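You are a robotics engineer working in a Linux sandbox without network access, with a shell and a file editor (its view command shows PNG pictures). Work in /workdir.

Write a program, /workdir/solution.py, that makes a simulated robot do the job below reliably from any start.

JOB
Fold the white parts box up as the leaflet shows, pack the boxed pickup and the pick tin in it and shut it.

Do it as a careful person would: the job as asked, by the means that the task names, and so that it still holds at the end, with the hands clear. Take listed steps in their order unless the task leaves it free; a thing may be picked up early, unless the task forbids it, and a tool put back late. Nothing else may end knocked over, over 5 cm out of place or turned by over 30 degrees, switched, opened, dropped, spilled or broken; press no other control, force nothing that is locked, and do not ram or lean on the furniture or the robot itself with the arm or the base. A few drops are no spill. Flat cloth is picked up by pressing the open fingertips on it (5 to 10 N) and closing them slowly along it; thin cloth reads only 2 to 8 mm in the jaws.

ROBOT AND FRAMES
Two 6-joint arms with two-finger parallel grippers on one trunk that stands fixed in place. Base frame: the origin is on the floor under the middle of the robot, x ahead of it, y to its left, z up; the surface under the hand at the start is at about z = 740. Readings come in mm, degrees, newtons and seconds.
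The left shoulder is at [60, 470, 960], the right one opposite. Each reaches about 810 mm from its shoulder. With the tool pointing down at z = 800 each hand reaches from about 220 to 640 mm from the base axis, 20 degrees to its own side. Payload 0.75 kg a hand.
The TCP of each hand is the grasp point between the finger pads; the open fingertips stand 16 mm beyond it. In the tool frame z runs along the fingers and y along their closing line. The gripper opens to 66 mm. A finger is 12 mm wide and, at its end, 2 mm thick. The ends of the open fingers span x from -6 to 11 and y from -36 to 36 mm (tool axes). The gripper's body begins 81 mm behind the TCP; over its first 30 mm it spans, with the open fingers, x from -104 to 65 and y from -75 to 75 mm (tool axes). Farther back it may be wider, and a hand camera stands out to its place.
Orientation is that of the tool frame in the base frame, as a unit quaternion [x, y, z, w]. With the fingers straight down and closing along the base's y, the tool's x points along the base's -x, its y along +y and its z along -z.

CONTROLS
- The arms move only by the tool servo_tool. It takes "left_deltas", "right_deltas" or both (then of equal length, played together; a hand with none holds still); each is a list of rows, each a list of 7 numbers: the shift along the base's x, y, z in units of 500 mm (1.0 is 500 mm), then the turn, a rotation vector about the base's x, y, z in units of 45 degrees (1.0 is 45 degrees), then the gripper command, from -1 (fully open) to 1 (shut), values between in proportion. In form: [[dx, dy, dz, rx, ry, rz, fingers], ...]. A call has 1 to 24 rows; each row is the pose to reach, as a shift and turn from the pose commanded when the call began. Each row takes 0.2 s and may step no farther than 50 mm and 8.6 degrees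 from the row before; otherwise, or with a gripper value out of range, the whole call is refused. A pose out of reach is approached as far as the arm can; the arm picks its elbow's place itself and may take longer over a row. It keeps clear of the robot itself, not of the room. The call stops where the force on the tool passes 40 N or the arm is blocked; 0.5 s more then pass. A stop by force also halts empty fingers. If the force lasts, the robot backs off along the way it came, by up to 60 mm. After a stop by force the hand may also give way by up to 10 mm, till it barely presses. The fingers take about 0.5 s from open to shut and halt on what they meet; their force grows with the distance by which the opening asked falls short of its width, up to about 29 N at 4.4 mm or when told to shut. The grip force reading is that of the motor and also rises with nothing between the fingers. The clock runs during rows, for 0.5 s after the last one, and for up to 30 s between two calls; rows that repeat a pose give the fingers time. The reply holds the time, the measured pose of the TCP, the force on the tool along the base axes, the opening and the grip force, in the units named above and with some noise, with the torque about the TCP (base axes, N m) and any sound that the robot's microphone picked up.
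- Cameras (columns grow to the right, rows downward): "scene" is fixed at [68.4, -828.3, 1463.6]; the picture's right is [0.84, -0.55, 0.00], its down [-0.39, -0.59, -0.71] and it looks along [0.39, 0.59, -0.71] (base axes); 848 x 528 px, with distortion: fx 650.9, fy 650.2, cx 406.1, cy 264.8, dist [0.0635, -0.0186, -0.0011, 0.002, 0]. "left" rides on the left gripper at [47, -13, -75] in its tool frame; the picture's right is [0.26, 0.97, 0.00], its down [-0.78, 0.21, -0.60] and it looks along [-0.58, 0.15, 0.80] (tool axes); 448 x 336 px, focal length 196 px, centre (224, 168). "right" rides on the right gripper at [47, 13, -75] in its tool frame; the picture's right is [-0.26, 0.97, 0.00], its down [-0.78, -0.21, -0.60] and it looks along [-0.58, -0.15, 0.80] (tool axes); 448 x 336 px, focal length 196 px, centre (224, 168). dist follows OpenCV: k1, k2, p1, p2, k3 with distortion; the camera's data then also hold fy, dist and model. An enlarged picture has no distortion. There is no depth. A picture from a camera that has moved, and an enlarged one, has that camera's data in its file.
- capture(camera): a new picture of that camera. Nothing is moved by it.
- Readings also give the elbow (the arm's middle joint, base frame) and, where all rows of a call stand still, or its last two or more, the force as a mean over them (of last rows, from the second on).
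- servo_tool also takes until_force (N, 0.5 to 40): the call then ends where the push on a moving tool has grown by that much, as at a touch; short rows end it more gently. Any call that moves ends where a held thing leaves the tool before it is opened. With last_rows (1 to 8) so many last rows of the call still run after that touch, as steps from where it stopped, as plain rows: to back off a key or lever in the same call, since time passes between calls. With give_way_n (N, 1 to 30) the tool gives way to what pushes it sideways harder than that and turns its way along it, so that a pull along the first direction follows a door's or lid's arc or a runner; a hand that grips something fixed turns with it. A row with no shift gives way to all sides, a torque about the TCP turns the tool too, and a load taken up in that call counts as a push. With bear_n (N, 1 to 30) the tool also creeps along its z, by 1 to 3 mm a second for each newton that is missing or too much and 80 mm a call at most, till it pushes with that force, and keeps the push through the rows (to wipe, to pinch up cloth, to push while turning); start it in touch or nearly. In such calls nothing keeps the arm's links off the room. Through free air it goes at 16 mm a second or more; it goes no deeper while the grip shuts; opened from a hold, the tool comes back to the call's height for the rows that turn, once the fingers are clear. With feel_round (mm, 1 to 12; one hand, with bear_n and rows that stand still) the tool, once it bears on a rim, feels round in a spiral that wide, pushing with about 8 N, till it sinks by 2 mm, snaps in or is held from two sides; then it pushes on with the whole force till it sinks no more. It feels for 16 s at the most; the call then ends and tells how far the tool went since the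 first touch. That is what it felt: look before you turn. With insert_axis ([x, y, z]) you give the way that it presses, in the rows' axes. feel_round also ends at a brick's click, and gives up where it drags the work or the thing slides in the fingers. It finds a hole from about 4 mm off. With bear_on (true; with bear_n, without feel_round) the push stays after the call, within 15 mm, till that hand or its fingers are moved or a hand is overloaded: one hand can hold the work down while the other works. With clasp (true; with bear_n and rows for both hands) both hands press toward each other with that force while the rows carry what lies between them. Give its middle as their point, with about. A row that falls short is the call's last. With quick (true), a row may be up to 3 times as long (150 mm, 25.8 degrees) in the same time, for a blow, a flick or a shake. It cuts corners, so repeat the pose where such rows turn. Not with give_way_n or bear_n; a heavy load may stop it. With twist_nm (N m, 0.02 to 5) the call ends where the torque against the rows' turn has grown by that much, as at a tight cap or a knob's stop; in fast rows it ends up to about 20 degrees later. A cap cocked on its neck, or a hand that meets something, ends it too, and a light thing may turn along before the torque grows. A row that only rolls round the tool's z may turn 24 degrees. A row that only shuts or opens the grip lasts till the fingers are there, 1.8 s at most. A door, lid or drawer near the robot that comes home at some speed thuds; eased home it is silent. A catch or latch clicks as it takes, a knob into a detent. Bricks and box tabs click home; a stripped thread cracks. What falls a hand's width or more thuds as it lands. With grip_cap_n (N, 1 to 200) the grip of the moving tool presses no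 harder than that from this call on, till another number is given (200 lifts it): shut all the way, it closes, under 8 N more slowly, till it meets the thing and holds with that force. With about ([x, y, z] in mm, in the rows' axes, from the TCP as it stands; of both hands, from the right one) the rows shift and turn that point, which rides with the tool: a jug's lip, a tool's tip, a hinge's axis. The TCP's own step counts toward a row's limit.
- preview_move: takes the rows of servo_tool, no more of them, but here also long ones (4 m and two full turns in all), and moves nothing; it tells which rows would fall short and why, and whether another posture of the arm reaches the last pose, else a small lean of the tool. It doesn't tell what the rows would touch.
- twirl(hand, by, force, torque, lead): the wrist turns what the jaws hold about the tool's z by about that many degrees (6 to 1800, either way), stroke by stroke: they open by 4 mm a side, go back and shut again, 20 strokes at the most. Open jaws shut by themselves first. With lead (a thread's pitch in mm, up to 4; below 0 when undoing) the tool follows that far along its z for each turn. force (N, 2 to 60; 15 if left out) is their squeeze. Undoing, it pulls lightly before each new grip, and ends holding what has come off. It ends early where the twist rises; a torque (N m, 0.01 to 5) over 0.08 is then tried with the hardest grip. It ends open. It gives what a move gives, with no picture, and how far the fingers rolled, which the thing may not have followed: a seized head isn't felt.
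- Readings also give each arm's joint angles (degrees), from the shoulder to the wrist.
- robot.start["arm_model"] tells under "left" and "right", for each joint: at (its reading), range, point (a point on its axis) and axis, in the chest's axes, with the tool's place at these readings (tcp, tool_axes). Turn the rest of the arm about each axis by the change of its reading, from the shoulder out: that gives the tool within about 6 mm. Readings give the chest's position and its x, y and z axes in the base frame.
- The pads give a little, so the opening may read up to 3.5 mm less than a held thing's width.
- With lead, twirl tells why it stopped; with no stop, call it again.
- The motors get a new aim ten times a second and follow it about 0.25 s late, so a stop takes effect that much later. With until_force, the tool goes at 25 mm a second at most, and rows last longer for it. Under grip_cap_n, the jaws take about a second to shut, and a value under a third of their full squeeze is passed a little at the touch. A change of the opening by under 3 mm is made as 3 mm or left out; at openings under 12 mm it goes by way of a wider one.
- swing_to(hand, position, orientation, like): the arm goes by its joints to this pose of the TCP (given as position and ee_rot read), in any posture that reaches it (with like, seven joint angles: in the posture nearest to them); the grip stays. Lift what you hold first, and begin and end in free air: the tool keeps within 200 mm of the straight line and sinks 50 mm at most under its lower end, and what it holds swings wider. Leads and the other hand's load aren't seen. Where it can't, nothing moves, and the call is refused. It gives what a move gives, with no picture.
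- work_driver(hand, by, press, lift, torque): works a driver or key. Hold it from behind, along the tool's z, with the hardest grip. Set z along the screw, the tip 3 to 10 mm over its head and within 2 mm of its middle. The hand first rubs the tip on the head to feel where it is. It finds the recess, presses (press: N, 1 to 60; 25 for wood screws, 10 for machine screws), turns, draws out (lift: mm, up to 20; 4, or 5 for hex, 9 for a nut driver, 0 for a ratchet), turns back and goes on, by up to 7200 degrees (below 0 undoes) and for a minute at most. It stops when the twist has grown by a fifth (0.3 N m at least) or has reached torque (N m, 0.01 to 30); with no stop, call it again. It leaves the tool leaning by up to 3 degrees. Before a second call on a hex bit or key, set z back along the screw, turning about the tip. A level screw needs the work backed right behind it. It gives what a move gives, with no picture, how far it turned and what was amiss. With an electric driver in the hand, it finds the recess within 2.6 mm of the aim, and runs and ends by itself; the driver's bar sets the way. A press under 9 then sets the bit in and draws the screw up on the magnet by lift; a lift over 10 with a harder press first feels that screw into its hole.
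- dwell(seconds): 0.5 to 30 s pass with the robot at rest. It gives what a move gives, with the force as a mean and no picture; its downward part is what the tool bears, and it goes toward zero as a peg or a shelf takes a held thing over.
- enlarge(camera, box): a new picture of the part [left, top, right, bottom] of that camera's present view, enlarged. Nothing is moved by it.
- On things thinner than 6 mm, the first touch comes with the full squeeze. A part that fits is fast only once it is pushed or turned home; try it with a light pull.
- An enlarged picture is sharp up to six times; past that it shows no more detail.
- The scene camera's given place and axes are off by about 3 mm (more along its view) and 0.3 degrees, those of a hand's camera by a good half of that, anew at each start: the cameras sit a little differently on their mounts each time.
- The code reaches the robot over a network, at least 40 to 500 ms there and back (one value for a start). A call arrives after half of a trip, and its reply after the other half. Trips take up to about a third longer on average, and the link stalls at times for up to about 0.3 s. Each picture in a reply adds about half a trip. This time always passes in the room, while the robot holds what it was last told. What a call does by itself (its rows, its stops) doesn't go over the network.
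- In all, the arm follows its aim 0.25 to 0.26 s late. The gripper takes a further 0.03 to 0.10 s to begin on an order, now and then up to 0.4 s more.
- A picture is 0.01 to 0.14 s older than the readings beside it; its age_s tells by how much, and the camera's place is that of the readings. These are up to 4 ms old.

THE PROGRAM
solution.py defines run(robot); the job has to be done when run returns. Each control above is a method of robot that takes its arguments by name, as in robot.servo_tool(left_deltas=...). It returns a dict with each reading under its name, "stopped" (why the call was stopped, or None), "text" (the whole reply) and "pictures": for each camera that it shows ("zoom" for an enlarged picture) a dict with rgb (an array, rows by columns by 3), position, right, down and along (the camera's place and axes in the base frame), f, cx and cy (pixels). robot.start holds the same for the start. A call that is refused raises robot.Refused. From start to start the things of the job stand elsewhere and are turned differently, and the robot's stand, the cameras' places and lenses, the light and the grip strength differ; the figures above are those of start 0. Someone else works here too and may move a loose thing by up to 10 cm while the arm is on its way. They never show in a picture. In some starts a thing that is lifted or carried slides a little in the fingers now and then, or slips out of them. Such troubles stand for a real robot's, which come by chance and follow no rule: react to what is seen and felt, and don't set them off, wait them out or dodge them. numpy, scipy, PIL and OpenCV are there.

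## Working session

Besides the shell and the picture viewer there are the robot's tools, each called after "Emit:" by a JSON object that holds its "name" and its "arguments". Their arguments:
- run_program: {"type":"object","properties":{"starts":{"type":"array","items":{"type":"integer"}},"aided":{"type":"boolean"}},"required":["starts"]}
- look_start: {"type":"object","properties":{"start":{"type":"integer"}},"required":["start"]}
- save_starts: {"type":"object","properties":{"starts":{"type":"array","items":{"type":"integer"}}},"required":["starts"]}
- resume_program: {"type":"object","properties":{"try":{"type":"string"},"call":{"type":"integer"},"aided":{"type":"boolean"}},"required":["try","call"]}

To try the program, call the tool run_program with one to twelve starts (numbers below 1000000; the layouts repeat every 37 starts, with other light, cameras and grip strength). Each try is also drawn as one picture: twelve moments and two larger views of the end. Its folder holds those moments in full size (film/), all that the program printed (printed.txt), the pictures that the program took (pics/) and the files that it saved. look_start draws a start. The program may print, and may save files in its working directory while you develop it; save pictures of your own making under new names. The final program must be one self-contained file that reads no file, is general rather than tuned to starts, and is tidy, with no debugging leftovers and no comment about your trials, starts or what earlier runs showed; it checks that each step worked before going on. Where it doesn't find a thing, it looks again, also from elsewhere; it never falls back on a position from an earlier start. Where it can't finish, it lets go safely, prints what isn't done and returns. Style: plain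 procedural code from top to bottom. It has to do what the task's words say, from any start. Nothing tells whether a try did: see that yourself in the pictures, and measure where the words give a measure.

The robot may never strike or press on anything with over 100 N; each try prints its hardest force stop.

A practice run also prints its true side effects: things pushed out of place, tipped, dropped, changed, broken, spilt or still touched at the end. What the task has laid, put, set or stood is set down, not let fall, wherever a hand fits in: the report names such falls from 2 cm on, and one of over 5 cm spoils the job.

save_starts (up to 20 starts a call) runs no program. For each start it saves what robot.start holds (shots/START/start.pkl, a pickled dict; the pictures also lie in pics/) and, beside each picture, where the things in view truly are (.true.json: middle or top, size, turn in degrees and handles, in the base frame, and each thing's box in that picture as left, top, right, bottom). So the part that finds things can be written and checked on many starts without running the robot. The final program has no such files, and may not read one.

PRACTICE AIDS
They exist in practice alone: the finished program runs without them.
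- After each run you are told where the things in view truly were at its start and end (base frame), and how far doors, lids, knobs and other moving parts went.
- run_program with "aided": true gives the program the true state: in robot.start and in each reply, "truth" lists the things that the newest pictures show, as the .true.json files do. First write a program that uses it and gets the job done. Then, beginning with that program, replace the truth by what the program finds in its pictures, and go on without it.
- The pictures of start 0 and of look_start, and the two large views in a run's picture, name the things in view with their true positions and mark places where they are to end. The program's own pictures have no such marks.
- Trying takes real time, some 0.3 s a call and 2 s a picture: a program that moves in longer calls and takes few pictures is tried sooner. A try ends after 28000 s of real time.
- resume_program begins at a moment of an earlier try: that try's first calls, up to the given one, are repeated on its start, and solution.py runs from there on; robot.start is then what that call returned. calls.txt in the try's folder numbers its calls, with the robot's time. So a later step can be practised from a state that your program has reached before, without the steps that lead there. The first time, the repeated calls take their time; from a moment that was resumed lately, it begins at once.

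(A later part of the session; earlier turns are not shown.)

```bash
cd /workdir; wc -l src/*.py; cat dev/mk.sh dev/lg.sh
```

```text
  163 src/a_base.py
  295 src/b_see.py
  150 src/c_room.py
  180 src/d_move.py
   97 src/dev.py
  294 src/e_plan.py
  292 src/f_fold.py
  152 src/g_pack.py
  102 src/h_lid.py
  130 src/i_run.py
    3 src/t_exp.py
 1858 total
cd /workdir
cat src/[a-s]_*.py src/dev.py ${1:-src/t_exp.py} > solution.py
python3 -c "import ast;ast.parse(open('solution.py').read())"
# usage: lg.sh RUN [grep -v pattern] [from-pattern] [width]
d=$(ls -d /workdir/runs/${1}*); cat $d/log.txt | sed -n "/${3:-.}/,\$p" | sed 's/np.float64//g; s/  */ /g; s/\[ /[/g' | grep -Ev "${2:-XXXX}" | cut -c1-${4:-190}
```

```bash
cd /workdir; cat src/a_base.py src/b_see.py
```

```text
import itertools

import cv2
import numpy as np
from scipy.optimize import least_squares
from scipy.spatial.transform import Rotation

HANDS = ('left', 'right')
UP = np.array([0., 0., 1.])
BENCH = 740.
NOW = {}    # the robot, its last readings and what is known about the room


class Failed(Exception):
    """A step did not work and cannot be made good."""


def unit(v):
    v = np.asarray(v, float)
    return v / np.linalg.norm(v)


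def turn(*degrees):
    """Rotation matrix of a rotation vector in degrees."""
    return cv2.Rodrigues(np.radians(np.array(degrees, float).ravel()))[0]


def turn_of(R):
    """Rotation vector of a rotation matrix, in degrees."""
    return Rotation.from_matrix(R).as_rotvec(degrees=True)


def sin(degrees):
    return np.sin(np.radians(degrees))


def cos(degrees):
    return np.cos(np.radians(degrees))


# ---------------------------------------------------------------- the arms' geometry

SHOULDER = {'left': np.array([60., 470, 960]), 'right': np.array([60., -470, 960])}
JOINT_LOW = np.array([-175., -104, 2, -175, -105, -175])
JOINT_HIGH = np.array([175., 70, 178, 175, 126, 175])
FLANGE = np.array([[0., 0, 1], [0, 1, 0], [-1, 0, 0]])
UPPER_ARM, FOREARM, HAND_LENGTH = np.array([60., 0, 300]), 300., 199.8


def forward(hand, q):
    """TCP position and axes at joint angles q, then each joint's axis and a point on it."""
    waist = turn(0, 0, q[0])
    fore = waist @ turn(0, q[1] + q[2] - 90, 0)
    rolled = fore @ turn(q[3], 0, 0)
    palm = rolled @ turn(0, q[4], 0)
    shoulder = SHOULDER[hand]
    elbow = shoulder + waist @ turn(0, q[1], 0) @ UPPER_ARM
    wrist = elbow + FOREARM * fore[:, 0]
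    axes = np.array([UP, waist[:, 1], waist[:, 1], fore[:, 0], rolled[:, 1], palm[:, 0]])
    points = np.array([shoulder, shoulder, elbow, wrist, wrist, wrist])
    return wrist + HAND_LENGTH * palm[:, 0], palm @ turn(q[5], 0, 0) @ FLANGE, axes, points


def inverse(hand, p, R):
    """Joint angles for a TCP pose, elbow up and wrist bent down; None if it is too far."""
    w = p - HAND_LENGTH * R[:, 2] - SHOULDER[hand]
    d, a = np.linalg.norm(w), np.linalg.norm(UPPER_ARM)
    if d >= a + FOREARM:
        return None
    rise = np.arcsin(w[2] / d)
    upper = rise + np.arccos((a * a + d * d - FOREARM ** 2) / (2 * a * d)) + np.arctan2(UPPER_ARM[0], UPPER_ARM[2])
    lower = rise - np.arccos((FOREARM ** 2 + d * d - a * a) / (2 * FOREARM * d))
    q = np.degrees([np.arctan2(w[1], w[0]), np.pi / 2 - upper, upper - lower])
    M = (turn(0, 0, q[0]) @ turn(0, q[1] + q[2] - 90, 0)).T @ R @ FLANGE.T
    wrist = [np.arctan2(M[1, 0], -M[2, 0]), np.arccos(np.clip(M[0, 0], -1, 1)), np.arctan2(M[0, 1], M[0, 2])]
    return np.r_[q, np.degrees(wrist)]


def read_pose(reply, hand):
    return np.array(reply[hand + '_position'], float), Rotation.from_quat(reply[hand + '_ee_rot']).as_matrix()


# ---------------------------------------------------------------- the blank's geometry
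# Box frame: origin on the bench under the floor's middle, u across the blank, v toward the
# front wall, z up. Panel: parent, point on the crease, its axis, outline, which edges are cut.

HALF_CARD = 1.5


def make_panels():
    panels = {'floor': (None, None, None, [(86.5, -81.6), (86.5, 81.6), (-86.5, 81.6), (-86.5, -81.6)], [])}
    for name, parent, v, half, cuts in (
            ('front', 'floor', 81.6, [(88, 81.6), (88, 132.5)], [0, 2]),
            ('top', 'front', 132.5, [(88, 132.5), (84, 139.5)], []),
            ('inner', 'top', 139.5, [(84, 139.5), (81, 189.3)], [0, 2]),
            ('back', 'floor', -81.6, [(87, -81.6), (87, -134)], [0, 2]),
            ('lid', 'back', -134, [(82.5, -134), (82.5, -287)], []),
            ('flap', 'lid', -287, [(77.7, -288.5), (66, -331.7)], [0, 1, 2])):
        panels[name] = (parent, (0, v), (np.sign(v), 0), half + [(-a, b) for a, b in half[::-1]], cuts)
    for side, s in (('far', 1), ('near', -1)):
        wall = [(86.5, -79), (138.2, -79), (138.2, 79), (86.5, 79)]
        ear = [(136.3, 79), (136.3, 118.7), (126.7, 138.6), (90, 138.6), (90, 79)]
        wing = [(82.5, -139), (91, -142), (99, -148), (108, -157), (126.5, -188), (126.5, -265), (82.5, -281.5)]
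        panels[side + ' side'] = ('floor', (s * 86.5, 0), (0, -s), [(s * u, v) for u, v in wall], [1])
        for end, e in (('front', 1), ('back', -1)):
            outline = [(s * u, e * v) for u, v in ear]
            panels[f'{side} {end} ear'] = (side + ' side', (0, e * 79), (e, 0), outline, [0, 1, 2, 3])
        panels[side + ' wing'] = ('lid', (s * 82.5, 0), (0, -s), [(s * u, v) for u, v in wing], range(6))
    return panels


PANELS = make_panels()
CREASES = list(PANELS)[1:]


def half_planes(outline):
    """Outward normals of a convex outline's sides, and their distances from the origin."""
    poly = np.array(outline, float)
    normal = (np.roll(poly, -1, 0) - poly)[:, ::-1] * [1, -1]
    normal *= (np.sign(((poly - poly.mean(0)) * normal).sum(1)) / np.linalg.norm(normal, axis=1))[:, None]
    return normal, (poly * normal).sum(1)


OUTLINES = {name: half_planes(panel[3]) for name, panel in PANELS.items()}


def make_edge_points():
    """Points along the flat blank's cut edges and creases: panel, the panel beyond, place, tangent, outward normal."""
    lines = [(name, name, poly[c], poly[(c + 1) % len(poly)]) for name, (_, _, _, poly, cuts) in PANELS.items() for c in cuts]
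    for s in (1, -1):
        lines += [('floor', 'floor', (s * 29.3, 73), (s * 66.3, 73)), ('inner', 'inner', (0, 189.3), (s * 30.3, 189.3)),
                  ('inner', 'inner', (s * 30.3, 192.3), (s * 64.3, 192.3)), ('inner', 'inner', (s * 64.3, 189.3), (s * 81, 189.3))]
    for name in CREASES:
        parent, point, axis, poly, _ = PANELS[name]
        ends = sorted(poly, key=lambda corner: abs(np.subtract(corner, point) @ axis[::-1]))[:2]
        lines += [(name, parent, *ends), (parent, name, *ends)]
    points = []
    for name, beyond, a, b in lines:
        a, b, inside = np.r_[a, 0.], np.r_[b, 0.], np.r_[np.mean(PANELS[name][3], 0), 0]
        length, along = np.linalg.norm(b - a), unit(b - a)
        out = np.cross(along, UP) * np.sign(np.cross(along, UP) @ (a - inside))
        for d in np.linspace(2.5, length - 2.5, max(2, int(length / 4))):
            points.append((name, beyond, a + d * along + .8 * out * (name != beyond), along, out))
    return [np.array(column) for column in zip(*points)]


EDGE_PANEL, EDGE_BEYOND, EDGE_PLACE, EDGE_ALONG, EDGE_OUT = make_edge_points()
EDGES_OF = {name: np.nonzero(EDGE_PANEL == name)[0] for name in PANELS}
EDGES_TO = {name: np.nonzero(EDGE_BEYOND == name)[0] for name in PANELS}
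EDGE_CUT = EDGE_PANEL == EDGE_BEYOND


def panel_frames(angles):
    """For each panel, the rotation and shift that take its flat places to the box frame."""
    frames = {'floor': (np.eye(3), HALF_CARD * UP)}
    for name, angle in zip(CREASES, angles):
        parent, point, axis, _, _ = PANELS[name]
        R, point = turn(axis[0] * angle, axis[1] * angle, 0), np.r_[point, 0]
        above, shift = frames[parent]
        frames[name] = (above @ R, shift + above @ (point - R @ point))
    return frames


# ---------------------------------------------------------------- seeing the blank
# One Kalman filter holds the blank's place, its creases, each arm's joint and camera errors and
# the scene camera's error. Pictures correct it through the blank's cut edges.

PLACE = np.arange(3)
FOLD = {name: 3 + i for i, name in enumerate(CREASES)}
ERRORS = {'left': np.arange(17, 29), 'right': np.arange(29, 41), 'scene': np.arange(41, 47)}
JITTER = np.arange(47, 53)
ARM_SPREAD = [1.2, .5, .5, 3, 3, 3] + [2] * 3 + [.2] * 3
MEAN = np.zeros(53)
COVARIANCE = np.diag(np.square([30, 30, 5] + [.05] * 14 + ARM_SPREAD * 2 + [4] * 3 + [.3] * 3 + [1] * 6))


def expect(index, value, spread):
    """Forget what was known about some of the filter's values."""
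    index = np.atleast_1d(index)
    if value is not None:
        MEAN[index] = value
    COVARIANCE[index, :] = COVARIANCE[:, index] = 0
    COVARIANCE[index, index] = np.square(spread)


def angle(crease):
    return MEAN[FOLD[crease]]


def doubt(crease):
    return np.sqrt(COVARIANCE[FOLD[crease], FOLD[crease]])


def frames_with(**folds):
    """The panels' frames with some creases at other angles than now."""
    return panel_frames([folds.get(crease, angle(crease)) for crease in CREASES])


def box_pose(x=MEAN):
    return np.array([x[0], x[1], BENCH]), turn(0, 0, x[2])


def in_box(points):
    origin, axes = box_pose()
    return (np.asarray(points, float) - origin) @ axes


def camera_axes(picture):
    return np.array(picture['position'], float), np.array([picture[k] for k in ('right', 'down', 'along')], float).T


def camera_pose(picture, x=MEAN):
    """True place and axes of a picture's camera, in the base frame."""
    camera = picture['camera']
    error = x[ERRORS[camera]]
    if camera == 'scene':
        eye, R = camera_axes(picture)
        return eye + error[:3], turn(error[3:]) @ R
    p, R = forward(camera, picture['joints'] + error[:6])[:2]
    place, axes = NOW['mount'][camera]
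    return p + R @ (place + error[6:9]), R @ turn(error[9:]) @ axes


def pixels(picture, seen):
    """Pixels of points given in the camera's axes."""
    depth = np.maximum(seen[..., 2], 1e-3)
    x, y = seen[..., 0] / depth, seen[..., 1] / depth
    if picture.get('dist') is not None:
        k1, k2, p1, p2, k3 = picture['dist']
        r2 = np.minimum(x * x + y * y, 2)
        gain = 1 + r2 * (k1 + r2 * (k2 + r2 * k3))
        x, y = x * gain + 2 * p1 * x * y + p2 * (r2 + 2 * x * x), y * gain + p1 * (r2 + 2 * y * y) + 2 * p2 * x * y
    return np.stack([picture['cx'] - .5 + picture['f'] * x,
                     picture['cy'] - .5 + picture.get('fy', picture['f']) * y], -1)


def project(picture, points):
    eye, R = camera_pose(picture)
    return pixels(picture, (points - eye) @ R)


def sample(image, xy):
    xy = np.asarray(xy, np.float32)
    rows = xy.reshape(-1, xy.shape[-2], 2)
    return cv2.remap(image, rows[..., 0], rows[..., 1], cv2.INTER_LINEAR).reshape(xy.shape[:-1] + image.shape[2:])


def behind_robot(picture):
    """Mask of the pixels that the arms cover, by their joint angles."""
    mask, (eye, R) = np.zeros(picture['grey'].shape, np.uint8), camera_pose(picture)
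    ball = np.array([unit(way) for way in itertools.product((-1, 0, 1), repeat=3) if any(way)])
    for hand in HANDS:
        middles, radii = arm_balls(hand, picture['camera'] == hand)
        for seen in (middles[:, None] + radii[:, None, None] * ball - eye) @ R:
            if (seen[:, 2] > .2 * np.linalg.norm(seen, axis=1)).all():
                cv2.fillConvexPoly(mask, cv2.convexHull(np.int32(pixels(picture, seen))), 1)
    return mask


def prepare(picture, camera):
    """Add the joint readings, a grey image and masks of what the dark robot leaves free."""
    picture = dict(picture, camera=camera)
    if camera != 'scene':
        (eye, R), (place, axes) = camera_axes(picture), NOW['mount'][camera]
        picture['joints'] = inverse(camera, eye - R @ axes.T @ place, R @ axes.T)
    rgb = np.asarray(picture['rgb'], np.float32)
    white = np.percentile(rgb.min(2), 95)
    picture['grey'] = cv2.GaussianBlur(rgb.min(2), (0, 0), .7) / white
    dark = cv2.morphologyEx(np.uint8(rgb.max(2) < .3 * white), cv2.MORPH_OPEN, np.ones((9, 9), np.uint8))
    dark |= behind_robot(picture) & (cv2.blur(rgb.max(2), (5, 5)) < .5 * white)
    for name, size in (('free', 9), ('open', 1)):
        picture[name] = np.pad(1 - np.float32(cv2.dilate(dark, np.ones((size, size), np.uint8)))[2:-2, 2:-2], 2)
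    return picture


def photo(camera, middle=None, half=0):
    """A picture; of the scene camera, enlarged round a point if one is given."""
    if middle is None:
        reply = NOW['robot'].capture(camera=camera)
        note(reply)  # DEV
        return prepare(reply['pictures'][camera], camera)
    corners = project(NOW['overview'], middle + half * np.array([(a, b, 0) for a in (-1, 1) for b in (-1, 1)]))
    centre, size = corners.mean(0), np.array(NOW['overview']['grey'].shape[::-1])
    extent = size * min(1, (np.ptp(corners, axis=0) / size).max())
    corner = np.clip(centre - extent / 2, 0, size - extent)
    reply = NOW['robot'].enlarge(camera='scene', box=[int(v) for v in np.r_[corner, corner + extent]])
    note(reply)  # DEV
    return prepare(reply['pictures']['zoom'], 'scene')


def view_of(picture, x):
    """The camera's place and axes in the box frame, and the panels' frames, by the values x."""
    (eye, R), (origin, axes) = camera_pose(picture, x), box_pose(x)
    return (eye - origin) @ axes + x[JITTER[:3]], turn(x[JITTER[3:]]) @ axes.T @ R, panel_frames(x[3:17])


def edge_points(eye, frames):
    """The edge points on the faces that look at the eye, with tangent, outward and face normal."""
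    place, along, out, face = np.zeros((4,) + EDGE_PLACE.shape)
    for name, (R, shift) in frames.items():
        own = EDGES_OF[name]
        place[own], face[own] = EDGE_PLACE[own] @ R.T + shift, R[:, 2]
        along[own], out[own] = EDGE_ALONG[own] @ R.T, EDGE_OUT[own] @ R.T
    face *= np.sign(((eye - place) * face).sum(1))[:, None]
    return place + HALF_CARD * face, along, out, face


def outlined(eye, frames):
    """The numbers of the edge points that stand out from an eye: cut edges and far-folded creases that nothing hides."""
    place, _, out, face = edge_points(eye, frames)
    beyond, inner = np.zeros((2,) + place.shape)
    for name, (R, _) in frames.items():
        beyond[EDGES_TO[name]] = inner[EDGES_OF[name]] = R[:, 2]
    corner = ((face * inner).sum(1) < 0) & ((beyond * inner).sum(1) < .4) & (((eye - place) * beyond).sum(1) > 0)
    shown = np.nonzero(EDGE_CUT | corner)[0]
    for name, (R, shift) in frames.items():
        a, e = (place[shown] - shift) @ R, (eye - shift) @ R
        part = a[:, 2] / (a[:, 2] - e[2] + 1e-9)
        normal, distance = OUTLINES[name]
        outside = ((a[:, :2] + part[:, None] * (e - a)[:, :2]) @ normal.T - distance).max(1)
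        shown = shown[(part <= 0) | (part >= 1) | (outside > 2.5) | (EDGE_PANEL[shown] == name) | (EDGE_BEYOND[shown] == name)]
    return shown


def edges_in_view(picture, x, panels):
    """Of some panels' edge points that should show: the numbers, pixels and outward image normals,
    how wide the cut looks beside each, and whether its face looks up into the light."""
    eye, R, frames = view_of(picture, x)
    shown = outlined(eye, frames)
    shown = shown[np.isin(EDGE_PANEL[shown], panels)]
    place, along, out, face = [column[shown] for column in edge_points(eye, frames)]
    seen = (place - eye) @ R
    at, distance = pixels(picture, seen), np.linalg.norm(seen, axis=1)
    normal = (pixels(picture, seen + along @ R) - at)[:, ::-1] * [1, -1]
    cut_shows = ((eye - place) * out).sum(1) > .2 * distance
    normal *= np.sign((normal * (pixels(picture, seen + (out - cut_shows[:, None] * face) @ R) - at)).sum(1))[:, None]
    normal /= np.linalg.norm(normal, axis=1)[:, None] + 1e-9
    width = ((pixels(picture, seen - 2 * HALF_CARD * face @ R) - at) * normal).sum(1).clip(0, 12) * EDGE_CUT[shown]
    facing = cut_shows & EDGE_CUT[shown] | (((eye - place) * face).sum(1) > np.where(EDGE_CUT[shown], .06, .2) * distance)
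    free = sample(picture['free'], np.clip(np.vstack([at, (0, 0)]), -9, 9999)[None])[0, :-1] > .99
    return [column[(seen[:, 2] > 15) & facing & free] for column in (shown, at, normal, width, face[:, 2] > .8)]


def contrast(picture, edges, offsets):
    """How much an edge shows at some offsets along each point's normal. The grey falls from a face
    to its cut; beyond the cut of a shaded face it may rise again."""
    _, at, normal, width, lit = edges
    along = normal[:, None, ::-1] * [1, -1]

    def fall(line):
        inside, outside = [sum(sample(picture['grey'], line + s * normal[:, None] + k * along) for k in (-1, 0, 1)) / 3
                           for s in (-1, 1)]
        return (inside - outside) * (sample(picture['free'], line) > .99), inside

    line = at[:, None] + np.asarray(offsets)[:, None] * normal[:, None]
    (drop, inside), (beyond, _) = fall(line), fall(line + width[:, None, None] * normal[:, None])
    return np.where(lit[:, None], drop * (inside > .45), drop.clip(0) - beyond.clip(None, 0))


def match(picture, edges, reach):
    """Offset of the nearest clear edge along each normal, and whether there is one."""
    offsets = np.arange(-reach - .5, reach + .6, .5)
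    shows = contrast(picture, edges, offsets)
    before, middle, after = shows[:, :-2], shows[:, 1:-1], shows[:, 2:]
    peak = (middle >= before) & (middle > after) & (middle > .045) & (before > 0) & (after > 0)
    score = peak * np.minimum(middle, .15) * np.exp(-.7 * (offsets[1:-1] / reach) ** 2)
    best = np.arange(len(shows)), score.argmax(1)
    shift = .25 * (before - after)[best] / np.minimum((before - 2 * middle + after)[best], -1e-6)
    return offsets[1:-1][best[1]] + shift, score[best] > 0


def fit_edges(picture, start, panels, reach):
    """Iterated Kalman update from the values start; gives values, covariance and what matched."""
    used = np.r_[PLACE, 3:17, ERRORS[picture['camera']], JITTER]
    prior = np.linalg.inv(COVARIANCE)
    x = start.copy()
    for reach in [r for r in (18, 12, 8, 5, 3, 2) if r <= reach]:
        edges = edges_in_view(picture, x, panels)
        shown, at, normal = edges[:3]
        if len(shown) < 10:
            return start, COVARIANCE.copy(), shown, np.zeros(len(shown), bool)
        offset, found = match(picture, edges, reach)
        J = np.zeros((len(shown), len(x)))
        for i in used:
            eye, R, frames = view_of(picture, x + .05 * np.eye(len(x))[i])
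            J[:, i] = ((pixels(picture, (edge_points(eye, frames)[0][shown] - eye) @ R) - at) * normal).sum(1) / .05
        step, scale = np.zeros(len(x)), max(reach / 4, .5)
        for _ in range(8):
            weight = found / (1 + ((offset - J @ step) / scale) ** 2) ** 2 / (4 * scale ** 2)
            covariance = np.linalg.inv(prior + J.T @ (J * weight[:, None]))
            step = covariance @ (J.T @ (weight * offset) - prior @ (x - MEAN))
        x += step
        good = found & (np.abs(offset - J @ step) < 1.2)
    return x, covariance, shown, good


def support(picture, x, panels, width):
    """By how much the edge points of some panels that lie near an edge outweigh those that do not."""
    edges, offsets = edges_in_view(picture, x, panels), np.arange(-width, width + 1.)
    near = (contrast(picture, edges, offsets) if len(edges[0]) else np.zeros((0, len(offsets)))).clip(0, .15)
    return ((near * (1 - .3 * (offsets / width) ** 2)).max(1) - .05).sum()


def scan(pictures, panels, choices, width):
    """The filter's values with all combinations of some choices (index: values), the best supported first."""
    tries = [MEAN.copy() for _ in itertools.product(*choices.values())]
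    for x, values in zip(tries, itertools.product(*choices.values())):
        x[list(choices)] = values
    return sorted(tries, key=lambda x: .01 * np.abs(x - MEAN).sum() - sum(support(p, x, panels, width) for p in pictures))


def update(picture, panels, moved):
    """Correct the filter by some panels in a picture; False, with nothing changed, if they do not fit it."""
    camera, starts = picture['camera'], [MEAN]
    expect(JITTER, 0, [.3] * 3 + [.02] * 3 if camera == 'scene' else [.4] * 3 + [.12] * 3)
    wrist = ERRORS[camera][3:6]
    if camera != 'scene' and COVARIANCE[wrist[0], wrist[0]] > 2:
        starts = scan([picture], panels, dict(zip(wrist, [range(-8, 9, 2)] * 2 + [(-5, 0, 5)])), 5)[:4]
    elif moved > 3:
        steps = np.arange(-round(moved / 2.5), round(moved / 2.5) + 1) * 5.
        starts += scan([picture], panels, {0: MEAN[0] + steps, 1: MEAN[1] + steps}, 4)[:2]
    x, covariance, shown, good = max((fit_edges(picture, start, panels, 12 if moved else 5) for start in starts),
                                     key=lambda fit: fit[3].sum())
    show_fit(picture, x, shown, good, moved)  # DEV
    fits = good.sum() >= max(30, .45 * len(shown))
    if fits:
        MEAN[:], COVARIANCE[:] = x, covariance
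    return fits


def carried_by(crease):
    """A crease's panel and all panels that hang on it."""
    return [crease] + [name for child in CREASES if PANELS[child][0] == crease for name in carried_by(child)]


def look(pictures, moved=1., unsure=None):
    """Correct the filter by some pictures; False if the blank fits none of them.
    The blank may have moved by some mm, and unsure gives the least and most that some creases may be at."""
    unsure = unsure or {}
    keep_look(pictures, moved, unsure)  # DEV
    drift = np.r_[moved, moved, moved / 3, [.4] * 14, ([.03] * 6 + [0] * 6) * 2, [0] * 12]
    COVARIANCE[:] += np.diag(np.square(drift))
    sure = [name for name in PANELS if not any(name in carried_by(crease) for crease in unsure)]
    fits = False
    for picture in pictures:
        fits |= update(picture, sure, min(moved, 3) if fits else moved)
    if fits and unsure:
        for crease in sorted(unsure, key=CREASES.index):
            lower = [name for other in carried_by(crease)[1:] if other in unsure for name in carried_by(other)]
            own = [name for name in carried_by(crease) if name not in lower] + lower * ('side' not in crease)
            x = scan(pictures, own, {FOLD[crease]: np.arange(unsure[crease][0], unsure[crease][1] + 1, 2.)}, 3)[0]
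            expect(FOLD[crease], x[FOLD[crease]], 5)
        for picture in pictures:
            update(picture, list(PANELS), 0)
    done_look(fits, unsure)  # DEV
    return fits
```

```bash
cd /workdir; cat src/c_room.py src/d_move.py
```

```text
# ---------------------------------------------------------------- seeing the room

CELL = 3.
PLAN = np.stack(np.broadcast_arrays(np.arange(120, 780, CELL)[:, None], np.arange(-720, 600, CELL), BENCH), -1)


def cells(points):
    """Row and column in the plan of the bench."""
    index = np.round((np.asarray(points)[..., :2] - PLAN[0, 0, :2]) / CELL).astype(int)
    return tuple(np.moveaxis(np.clip(index, 0, np.array(PLAN.shape[:2]) - 1), -1, 0))


def disc(radius):
    return cv2.getStructuringElement(cv2.MORPH_ELLIPSE, (2 * radius + 1,) * 2)


def from_above(picture, image):
    return sample(cv2.GaussianBlur(np.float32(image), (0, 0), .7), np.clip(project(picture, PLAN), -9, 9999))


def onto_bench(eye, points, level=BENCH):
    """Where the rays from an eye through some points meet a level."""
    return eye + (points - eye) * (eye[2] - level) / (eye[2] - points[..., 2:])


def search(picture):
    """The likeliest places (x, y, turn) of the blank, as it is now folded, anywhere on the bench."""
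    slope = np.array(np.gradient(cv2.GaussianBlur(from_above(picture, picture['grey']), (0, 0), 1)))
    slope *= cv2.erode(from_above(picture, picture['free']), disc(1)) / np.maximum(np.linalg.norm(slope, axis=0), .02)
    eye, _, frames = view_of(picture, MEAN)
    place, _, out, _ = edge_points(eye, frames)
    shown = outlined(eye, frames)
    at = onto_bench(eye, place[shown], 0)
    normal = onto_bench(eye, (place + out)[shown], 0) - at
    normal /= np.maximum(np.linalg.norm(normal, axis=1), .1)[:, None]
    found = []
    for spin in range(-180, 180, 2):
        R, pattern = turn(0, 0, spin), np.zeros((2, 261, 261), np.float32)
        rows, columns = np.clip(np.round(at @ R.T / CELL).astype(int) + 130, 0, 260).T[:2]
        for k in (0, 1):
            np.add.at(pattern[k], (rows, columns), -normal @ R[k])
        score = sum(cv2.filter2D(slope[k], -1, pattern[k], borderType=cv2.BORDER_CONSTANT) for k in (0, 1))
        found.append((score.max(), *PLAN[np.unravel_index(score.argmax(), score.shape)][:2], spin))
    return [place[1:] for place in sorted(found, reverse=True)[:4]]


def covered_by(picture, bodies, margin):
    """The cells of the plan that some convex bodies (base frame) hide from a picture's camera."""
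    mask = np.zeros(PLAN.shape[:2], np.uint8)
    for body in bodies:
        cv2.fillConvexPoly(mask, cv2.convexHull(np.int32(cells(onto_bench(camera_pose(picture)[0], body))[::-1]).T), 1)
    return cv2.dilate(mask, disc(int(margin / CELL))) > 0


def panel_corners():
    origin, axes = box_pose()
    return [origin + (np.c_[PANELS[name][3], np.zeros(len(PANELS[name][3]))] @ R.T + shift) @ axes.T
            for name, (R, shift) in panel_frames(MEAN[3:17]).items()]


def distance_from(mask):
    return CELL * cv2.distanceTransform(np.uint8(~mask), cv2.DIST_L2, 5)


def map_room(picture):
    """Note the bench's front edge, how much bare bench each place has round it, and where the leaflet stands."""
    rgb, visible = from_above(picture, picture['rgb']), from_above(picture, picture['free']) > .99
    own = covered_by(picture, panel_corners() + [item_corners(item, PLACES[item]) for item in PLACES], 12)
    middle = (np.abs(PLAN[..., :2] - [440, -50]) < [110, 380]).all(2)
    rgb = (rgb + 5) / (np.median(rgb[middle & visible & ~own], axis=0) + 5)
    shade = rgb.mean(2)
    smooth = np.linalg.norm(np.gradient(np.log(cv2.GaussianBlur(shade, (0, 0), .8))), axis=0) < .035
    plain = cv2.morphologyEx(np.uint8(visible & smooth & (np.ptp(rgb, axis=2) < .12 * shade) & ~own), cv2.MORPH_OPEN, disc(2))
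    count, labels = cv2.connectedComponents(plain, connectivity=4)
    patches = [labels == k for k in range(1, count)]
    patches = [patch for patch in patches if patch.sum() > 300 and .75 < np.median(shade[patch]) < 1.13]
    bare = np.any([patch for patch in patches if PLAN[patch][:, 0].max() > 330 and PLAN[patch][:, 0].min() < 520], axis=0)
    NOW['edge'] = PLAN[np.argmax(bare.sum(1) > 25), 0, 0] - 2 * CELL
    NOW['room'] = distance_from(~(bare | own & (PLAN[..., 0] > NOW['edge'])))
    bright = np.uint8(~np.any(patches, axis=0) & ~own & (shade > .9) & (PLAN[..., 0] > 480))
    bright = cv2.morphologyEx(cv2.morphologyEx(bright, cv2.MORPH_CLOSE, disc(2)), cv2.MORPH_OPEN, disc(6))
    behind = np.zeros_like(bright)
    for outline in cv2.findContours(bright, cv2.RETR_EXTERNAL, cv2.CHAIN_APPROX_SIMPLE)[0]:
        if cv2.contourArea(outline) > 1000:
            cv2.fillConvexPoly(behind, cv2.convexHull(outline), 1)
    NOW['leaflet'] = np.minimum(distance_from(behind > 0), 999) - distance_from(behind == 0)
    show_room(picture, bare, behind > 0)  # DEV


# ---------------------------------------------------------------- seeing the things to pack

ITEMS = {       # colour channel, height, width in the jaws, outline
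    'pickup': (2, 21., 45., [(47.5 * a, 22.5 * b) for a in (1, -1) for b in (1, -1)]),
    'tin': (0, 19., 50., [(25 * cos(a), 25 * sin(a)) for a in range(0, 360, 12)])}
PLACES = {}     # x, y, turn and the height of what it stands on, base frame
COMPASS = np.array([(cos(a), sin(a)) for a in range(0, 360, 8)])


def item_corners(item, place):
    _, height, _, outline = ITEMS[item]
    return np.array([(*at, z) for at in outline for z in (0, height)]) @ turn(0, 0, place[2]).T + place[[0, 1, 3]]


def coloured(picture, channel):
    """Mask of the blue (2) or red (0) pixels, whatever the colour of the light."""
    rgb = cv2.GaussianBlur(np.float32(picture['rgb']), (0, 0), .7)
    light = np.median(rgb[picture['grey'] > .45], axis=0)
    rgb *= 128 / light
    own, green, other = rgb[..., channel], rgb[..., 1], rgb[..., 2 - channel]
    mask = (own - np.maximum(green, other) > 5 + .14 * own) & (green - other < (1.2 if channel else .45) * (own - green))
    return cv2.morphologyEx(np.uint8(mask), cv2.MORPH_CLOSE, disc(2))


def fit_item(picture, item, outline):
    """The place at which an item fills an outline of pixels, and the mean miss in mm; None if it cannot."""
    eye, R = camera_pose(picture)
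    height = ITEMS[item][1]
    ray = R @ [*((outline.mean(0) - [picture['cx'], picture['cy']]) / picture['f']), 1]
    if ray[2] > -.2:
        return None
    middle = onto_bench(eye, eye + ray, BENCH + height)
    origin, axes = box_pose()
    level = BENCH + 2 * HALF_CARD * (np.abs((middle - origin) @ axes)[:2] < 80).all()
    scale = (middle - eye) @ R[:, 2] / picture['f']
    reach = outline @ COMPASS.T
    clear = sample(picture['open'], (outline[reach.argmax(0)] + 3 * COMPASS)[None])[0] > .99

    def misses(x):
        model = project(picture, item_corners(item, np.r_[x[:3], level])) @ COMPASS.T
        return np.r_[((model.max(0) + x[3] - reach.max(0)) * scale)[clear], 2 * x[3]]

    if clear.mean() < .55:
        return None
    fit = min((least_squares(misses, [*middle[:2], spin, 0], loss='soft_l1', max_nfev=25)
               for spin in ((0, 60, 120) if item == 'pickup' else (0,))), key=lambda fit: fit.cost)
    return np.r_[fit.x[:3], level], np.abs(fit.fun).mean()


def see_item(picture, item):
    """Find an item in a picture and note its place."""
    outlines = cv2.findContours(coloured(picture, ITEMS[item][0]), cv2.RETR_EXTERNAL, cv2.CHAIN_APPROX_NONE)[0]
    hulls = [cv2.convexHull(outline) for outline in outlines]
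    fits = [fit_item(picture, item, np.float64(hull[:, 0])) for hull in hulls if cv2.contourArea(hull) > 120]
    fits = [fit for fit in fits if fit and fit[1] < 2.2 and fit[0][0] > 200 and abs(fit[0][1]) < 450]
    show_item(picture, item, fits)  # DEV
    if fits:
        PLACES[item] = min(fits, key=lambda fit: fit[1])[0]
    return bool(fits)


# ---------------------------------------------------------------- moving the soft arms
# Each joint is a spring with dry friction. A plan is a list of true joint angles, joint torques
# to bear on the work and openings; the command leads the plan by what spring and friction take.

STIFFNESS = np.radians([64, 240, 227, 20, 37, 10])     # N m a degree
DOWN = turn(0, 180, 0)
FULL = 66.
NO_PUSH = np.zeros(3)
ARMS = {}


def joints(hand):
    """True joint angles by the last readings."""
    return inverse(hand, *read_pose(NOW['reply'], hand)) + MEAN[ERRORS[hand][:6]]


def opening(hand):
    return NOW['reply'][hand + '_gripper_width']


def tip_of(gap=0, finger=0):
    """Tool coordinates of the inner edge of one fingertip (+1 or -1), or of the middle (0)."""
    return np.array([2.5, finger * gap / 2, 16])


def tool_in_box(hand, tip):
    """Where a point of the tool is, and the tool's axes, in the box frame."""
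    (p, R), (origin, axes) = forward(hand, joints(hand))[:2], box_pose()
    return (p + R @ tip - origin) @ axes, axes.T @ R


def sag_and_friction(hand, q, torque):
    """Degrees that the joints hang back under the arm's weight, and that their friction takes."""
    points = forward(hand, q)[3]
    elbow, wrist = (points[2:4] - SHOULDER[hand]) @ [cos(q[0]), sin(q[0]), 0]
    weight = np.array([0, .016 * wrist, .012 * (wrist - elbow), 0, 0, 0])
    load = np.abs(weight - torque) * [0, 1, 1, 0, 0, 0]
    return weight * .12, np.array([.09, .12, .1, .1, .2, .2]) + .1 * load


def adopt(hand):
    """Go on from where the arm is."""
    ARMS[hand].update(q=joints(hand), torque=np.zeros(6), way=np.zeros(6))


def settle(hand):
    """At the start and after a stop, the robot's own command is what keeps the arm where it is."""
    q = inverse(hand, *read_pose(NOW['reply'], hand))
    ARMS[hand]['command'] = forward(hand, q - sag_and_friction(hand, q, 0)[0] - ARMS[hand]['sag'])[:2]
    adopt(hand)


def solve(hand, point, R, tip):
    """Joint angles that put a point of the tool at a point of the box frame; None if there are none."""
    origin, axes = box_pose()
    q = inverse(hand, origin + axes @ (point - R @ tip), axes @ R)
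    return q if q is not None and (q > JOINT_LOW).all() and (q < JOINT_HIGH).all() else None


def step_at(hand, point, R, tip, gap, push=NO_PUSH, twist=NO_PUSH):
    """One step of a plan; push (N) and twist (N m) are what the tool puts on the work there."""
    q = solve(hand, np.asarray(point, float), R, tip)
    if q is None:
        raise Failed(f'the {hand} hand cannot reach its work')
    p, tool, joint_axes, points = forward(hand, q)
    axes = box_pose()[1]
    torque = np.cross(joint_axes, p + tool @ tip - points) @ (axes @ push) / 1000 + joint_axes @ (axes @ twist)
    return q, torque, gap


def line(hand, point, R, tip, gap, push=NO_PUSH, pace=10., after=None, least=1):
    """Plan a straight move of a point of the tool, at pace mm a row."""
    q, torque, _ = after[-1] if after else (ARMS[hand]['q'], ARMS[hand]['torque'], None)
    (p, R0), (origin, axes) = forward(hand, q)[:2], box_pose()
    start, R0 = (p + R0 @ tip - origin) @ axes, axes.T @ R0
    spin = turn_of(R @ R0.T)
    last = step_at(hand, point, R, tip, gap, np.asarray(push, float))
    count = int(np.ceil(max(1, least, np.linalg.norm(point - start) / pace, np.linalg.norm(spin) / 6,
                            np.abs((last[1] - torque) / STIFFNESS).max() / 1.5)))
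    plan = list(after or [])
    for part in np.arange(1, count + 1) / count:
        q = step_at(hand, start + part * (point - start), turn(part * spin) @ R0, tip, gap)[0]
        plan.append((q, torque + part * (last[1] - torque), gap))
    return plan


def through(hand, poses, pace=7.):
    """Plan a move through poses (point, R, tip, gap, push), with the opening changing evenly on the way."""
    plan, before = [], ARMS[hand]['gap']
    for point, R, tip, gap, push in poses:
        done = len(plan)
        plan = line(hand, point, R, tip, gap, push, pace=pace, after=plan, least=abs(gap - before) / pace)
        gaps = np.linspace(before, gap, len(plan) - done + 1)[1:]
        plan[done:], before = [(q, torque, gap) for (q, torque, _), gap in zip(plan[done:], gaps)], gap
    return plan


def arc(hand, goal, gap, after=None):
    """Plan a move by the joints through free air."""
    q = after[-1][0] if after else ARMS[hand]['q']
    count = int(np.ceil(max(1, np.abs((goal - q) / [4, 4, 5, 7, 7, 7]).max())))
    return list(after or []) + [(q + part * (goal - q), np.zeros(6), gap) for part in np.arange(1, count + 1) / count]


def rows_of(hand, plan):
    """Commanded poses for a plan, in small enough steps; the quicker fingers get theirs a row later."""
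    arm, rows = ARMS[hand], []
    p0, R0 = arm['command']
    for q, torque, gap in plan:
        arm['way'] = np.clip(arm['way'] + (q - arm['q'] + (torque - arm['torque']) / STIFFNESS) / .15, -1, 1)
        sag, friction = sag_and_friction(hand, q, torque)
        lead = torque / STIFFNESS + friction * arm['way'] - sag - arm['sag']
        p, R = forward(hand, q - MEAN[ERRORS[hand][:6]] + lead)[:2]
        spin = turn_of(R @ R0.T)
        count = int(max(np.linalg.norm(p - p0) / 49, np.linalg.norm(spin) / 8.5)) + 1
        rows += [(p0 + part * (p - p0), turn(part * spin) @ R0, arm['gap']) for part in np.arange(1, count + 1) / count]
        p0, R0 = p, R
        arm.update(q=q, torque=torque, gap=gap)
    return rows + [(p0, R0, arm['gap'])]


def play(plans, **limits):
    """Play the hands' plans together; False if the robot stopped them."""
    rows = {hand: rows_of(hand, plan) for hand, plan in plans.items()}
    count = max(map(len, rows.values()))
    for first in range(0, count, 24):
        deltas = {}
        for hand, own in rows.items():
            p0, R0 = ARMS[hand]['command']
            part = (own + own[-1:] * count)[first:min(first + 24, count)]
            deltas[hand + '_deltas'] = [[*map(float, (p - p0) / 500), *map(float, turn_of(R @ R0.T) / 45),
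                                         float(np.clip(1 - 2 * gap / FULL, -1, 1))] for p, R, gap in part]
            ARMS[hand]['command'] = part[-1][:2]
        NOW['reply'] = NOW['robot'].servo_tool(**deltas, **limits)
        note(NOW['reply'])  # DEV
        NOW['clicks'] += NOW['reply']['text'].count('click')
        if NOW['reply']['stopped'] or 'out of reach' in NOW['reply']['text']:
            for hand in rows:
                settle(hand)
            return False
    return True


def follow(hand, poses, pace=7., **limits):
    """Move through poses one call at a time, going on where a panel slips off a finger."""
    slipped = False
    for pose in poses:
        for _ in range(3):
            if play({hand: through(hand, [pose], pace)}, **limits):
                if slipped:
                    learn_sag(hand)
                slipped = False
                break
            if 'left the tool' not in str(NOW['reply']['stopped']):
                raise Failed(f'the {hand} hand was stopped')
            slipped = True
        rep('    .', hand, pose[2])  # DEV


def learn_sag(hand):
    """In free air, put the miss of the last move down to the arm's sag."""
    arm = ARMS[hand]
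    miss = joints(hand) - arm['q']
    if np.abs(miss + arm['sag']).max() > 5:
        arm['sag'] = np.zeros(6)
        settle(hand)
    else:
        arm.update(sag=arm['sag'] + miss, q=arm['q'] + miss)


def start_up(robot):
    NOW.update(robot=robot, reply=robot.start, mount={}, clicks=0)
    for hand in HANDS:
        (p, R), (eye, axes) = read_pose(robot.start, hand), camera_axes(robot.start['pictures'][hand])
        NOW['mount'][hand] = ((eye - p) @ R, R.T @ axes)
        ARMS[hand] = dict(sag=np.zeros(6), gap=opening(hand))
        settle(hand)
    NOW['overview'] = prepare(robot.start['pictures']['scene'], 'scene')
```

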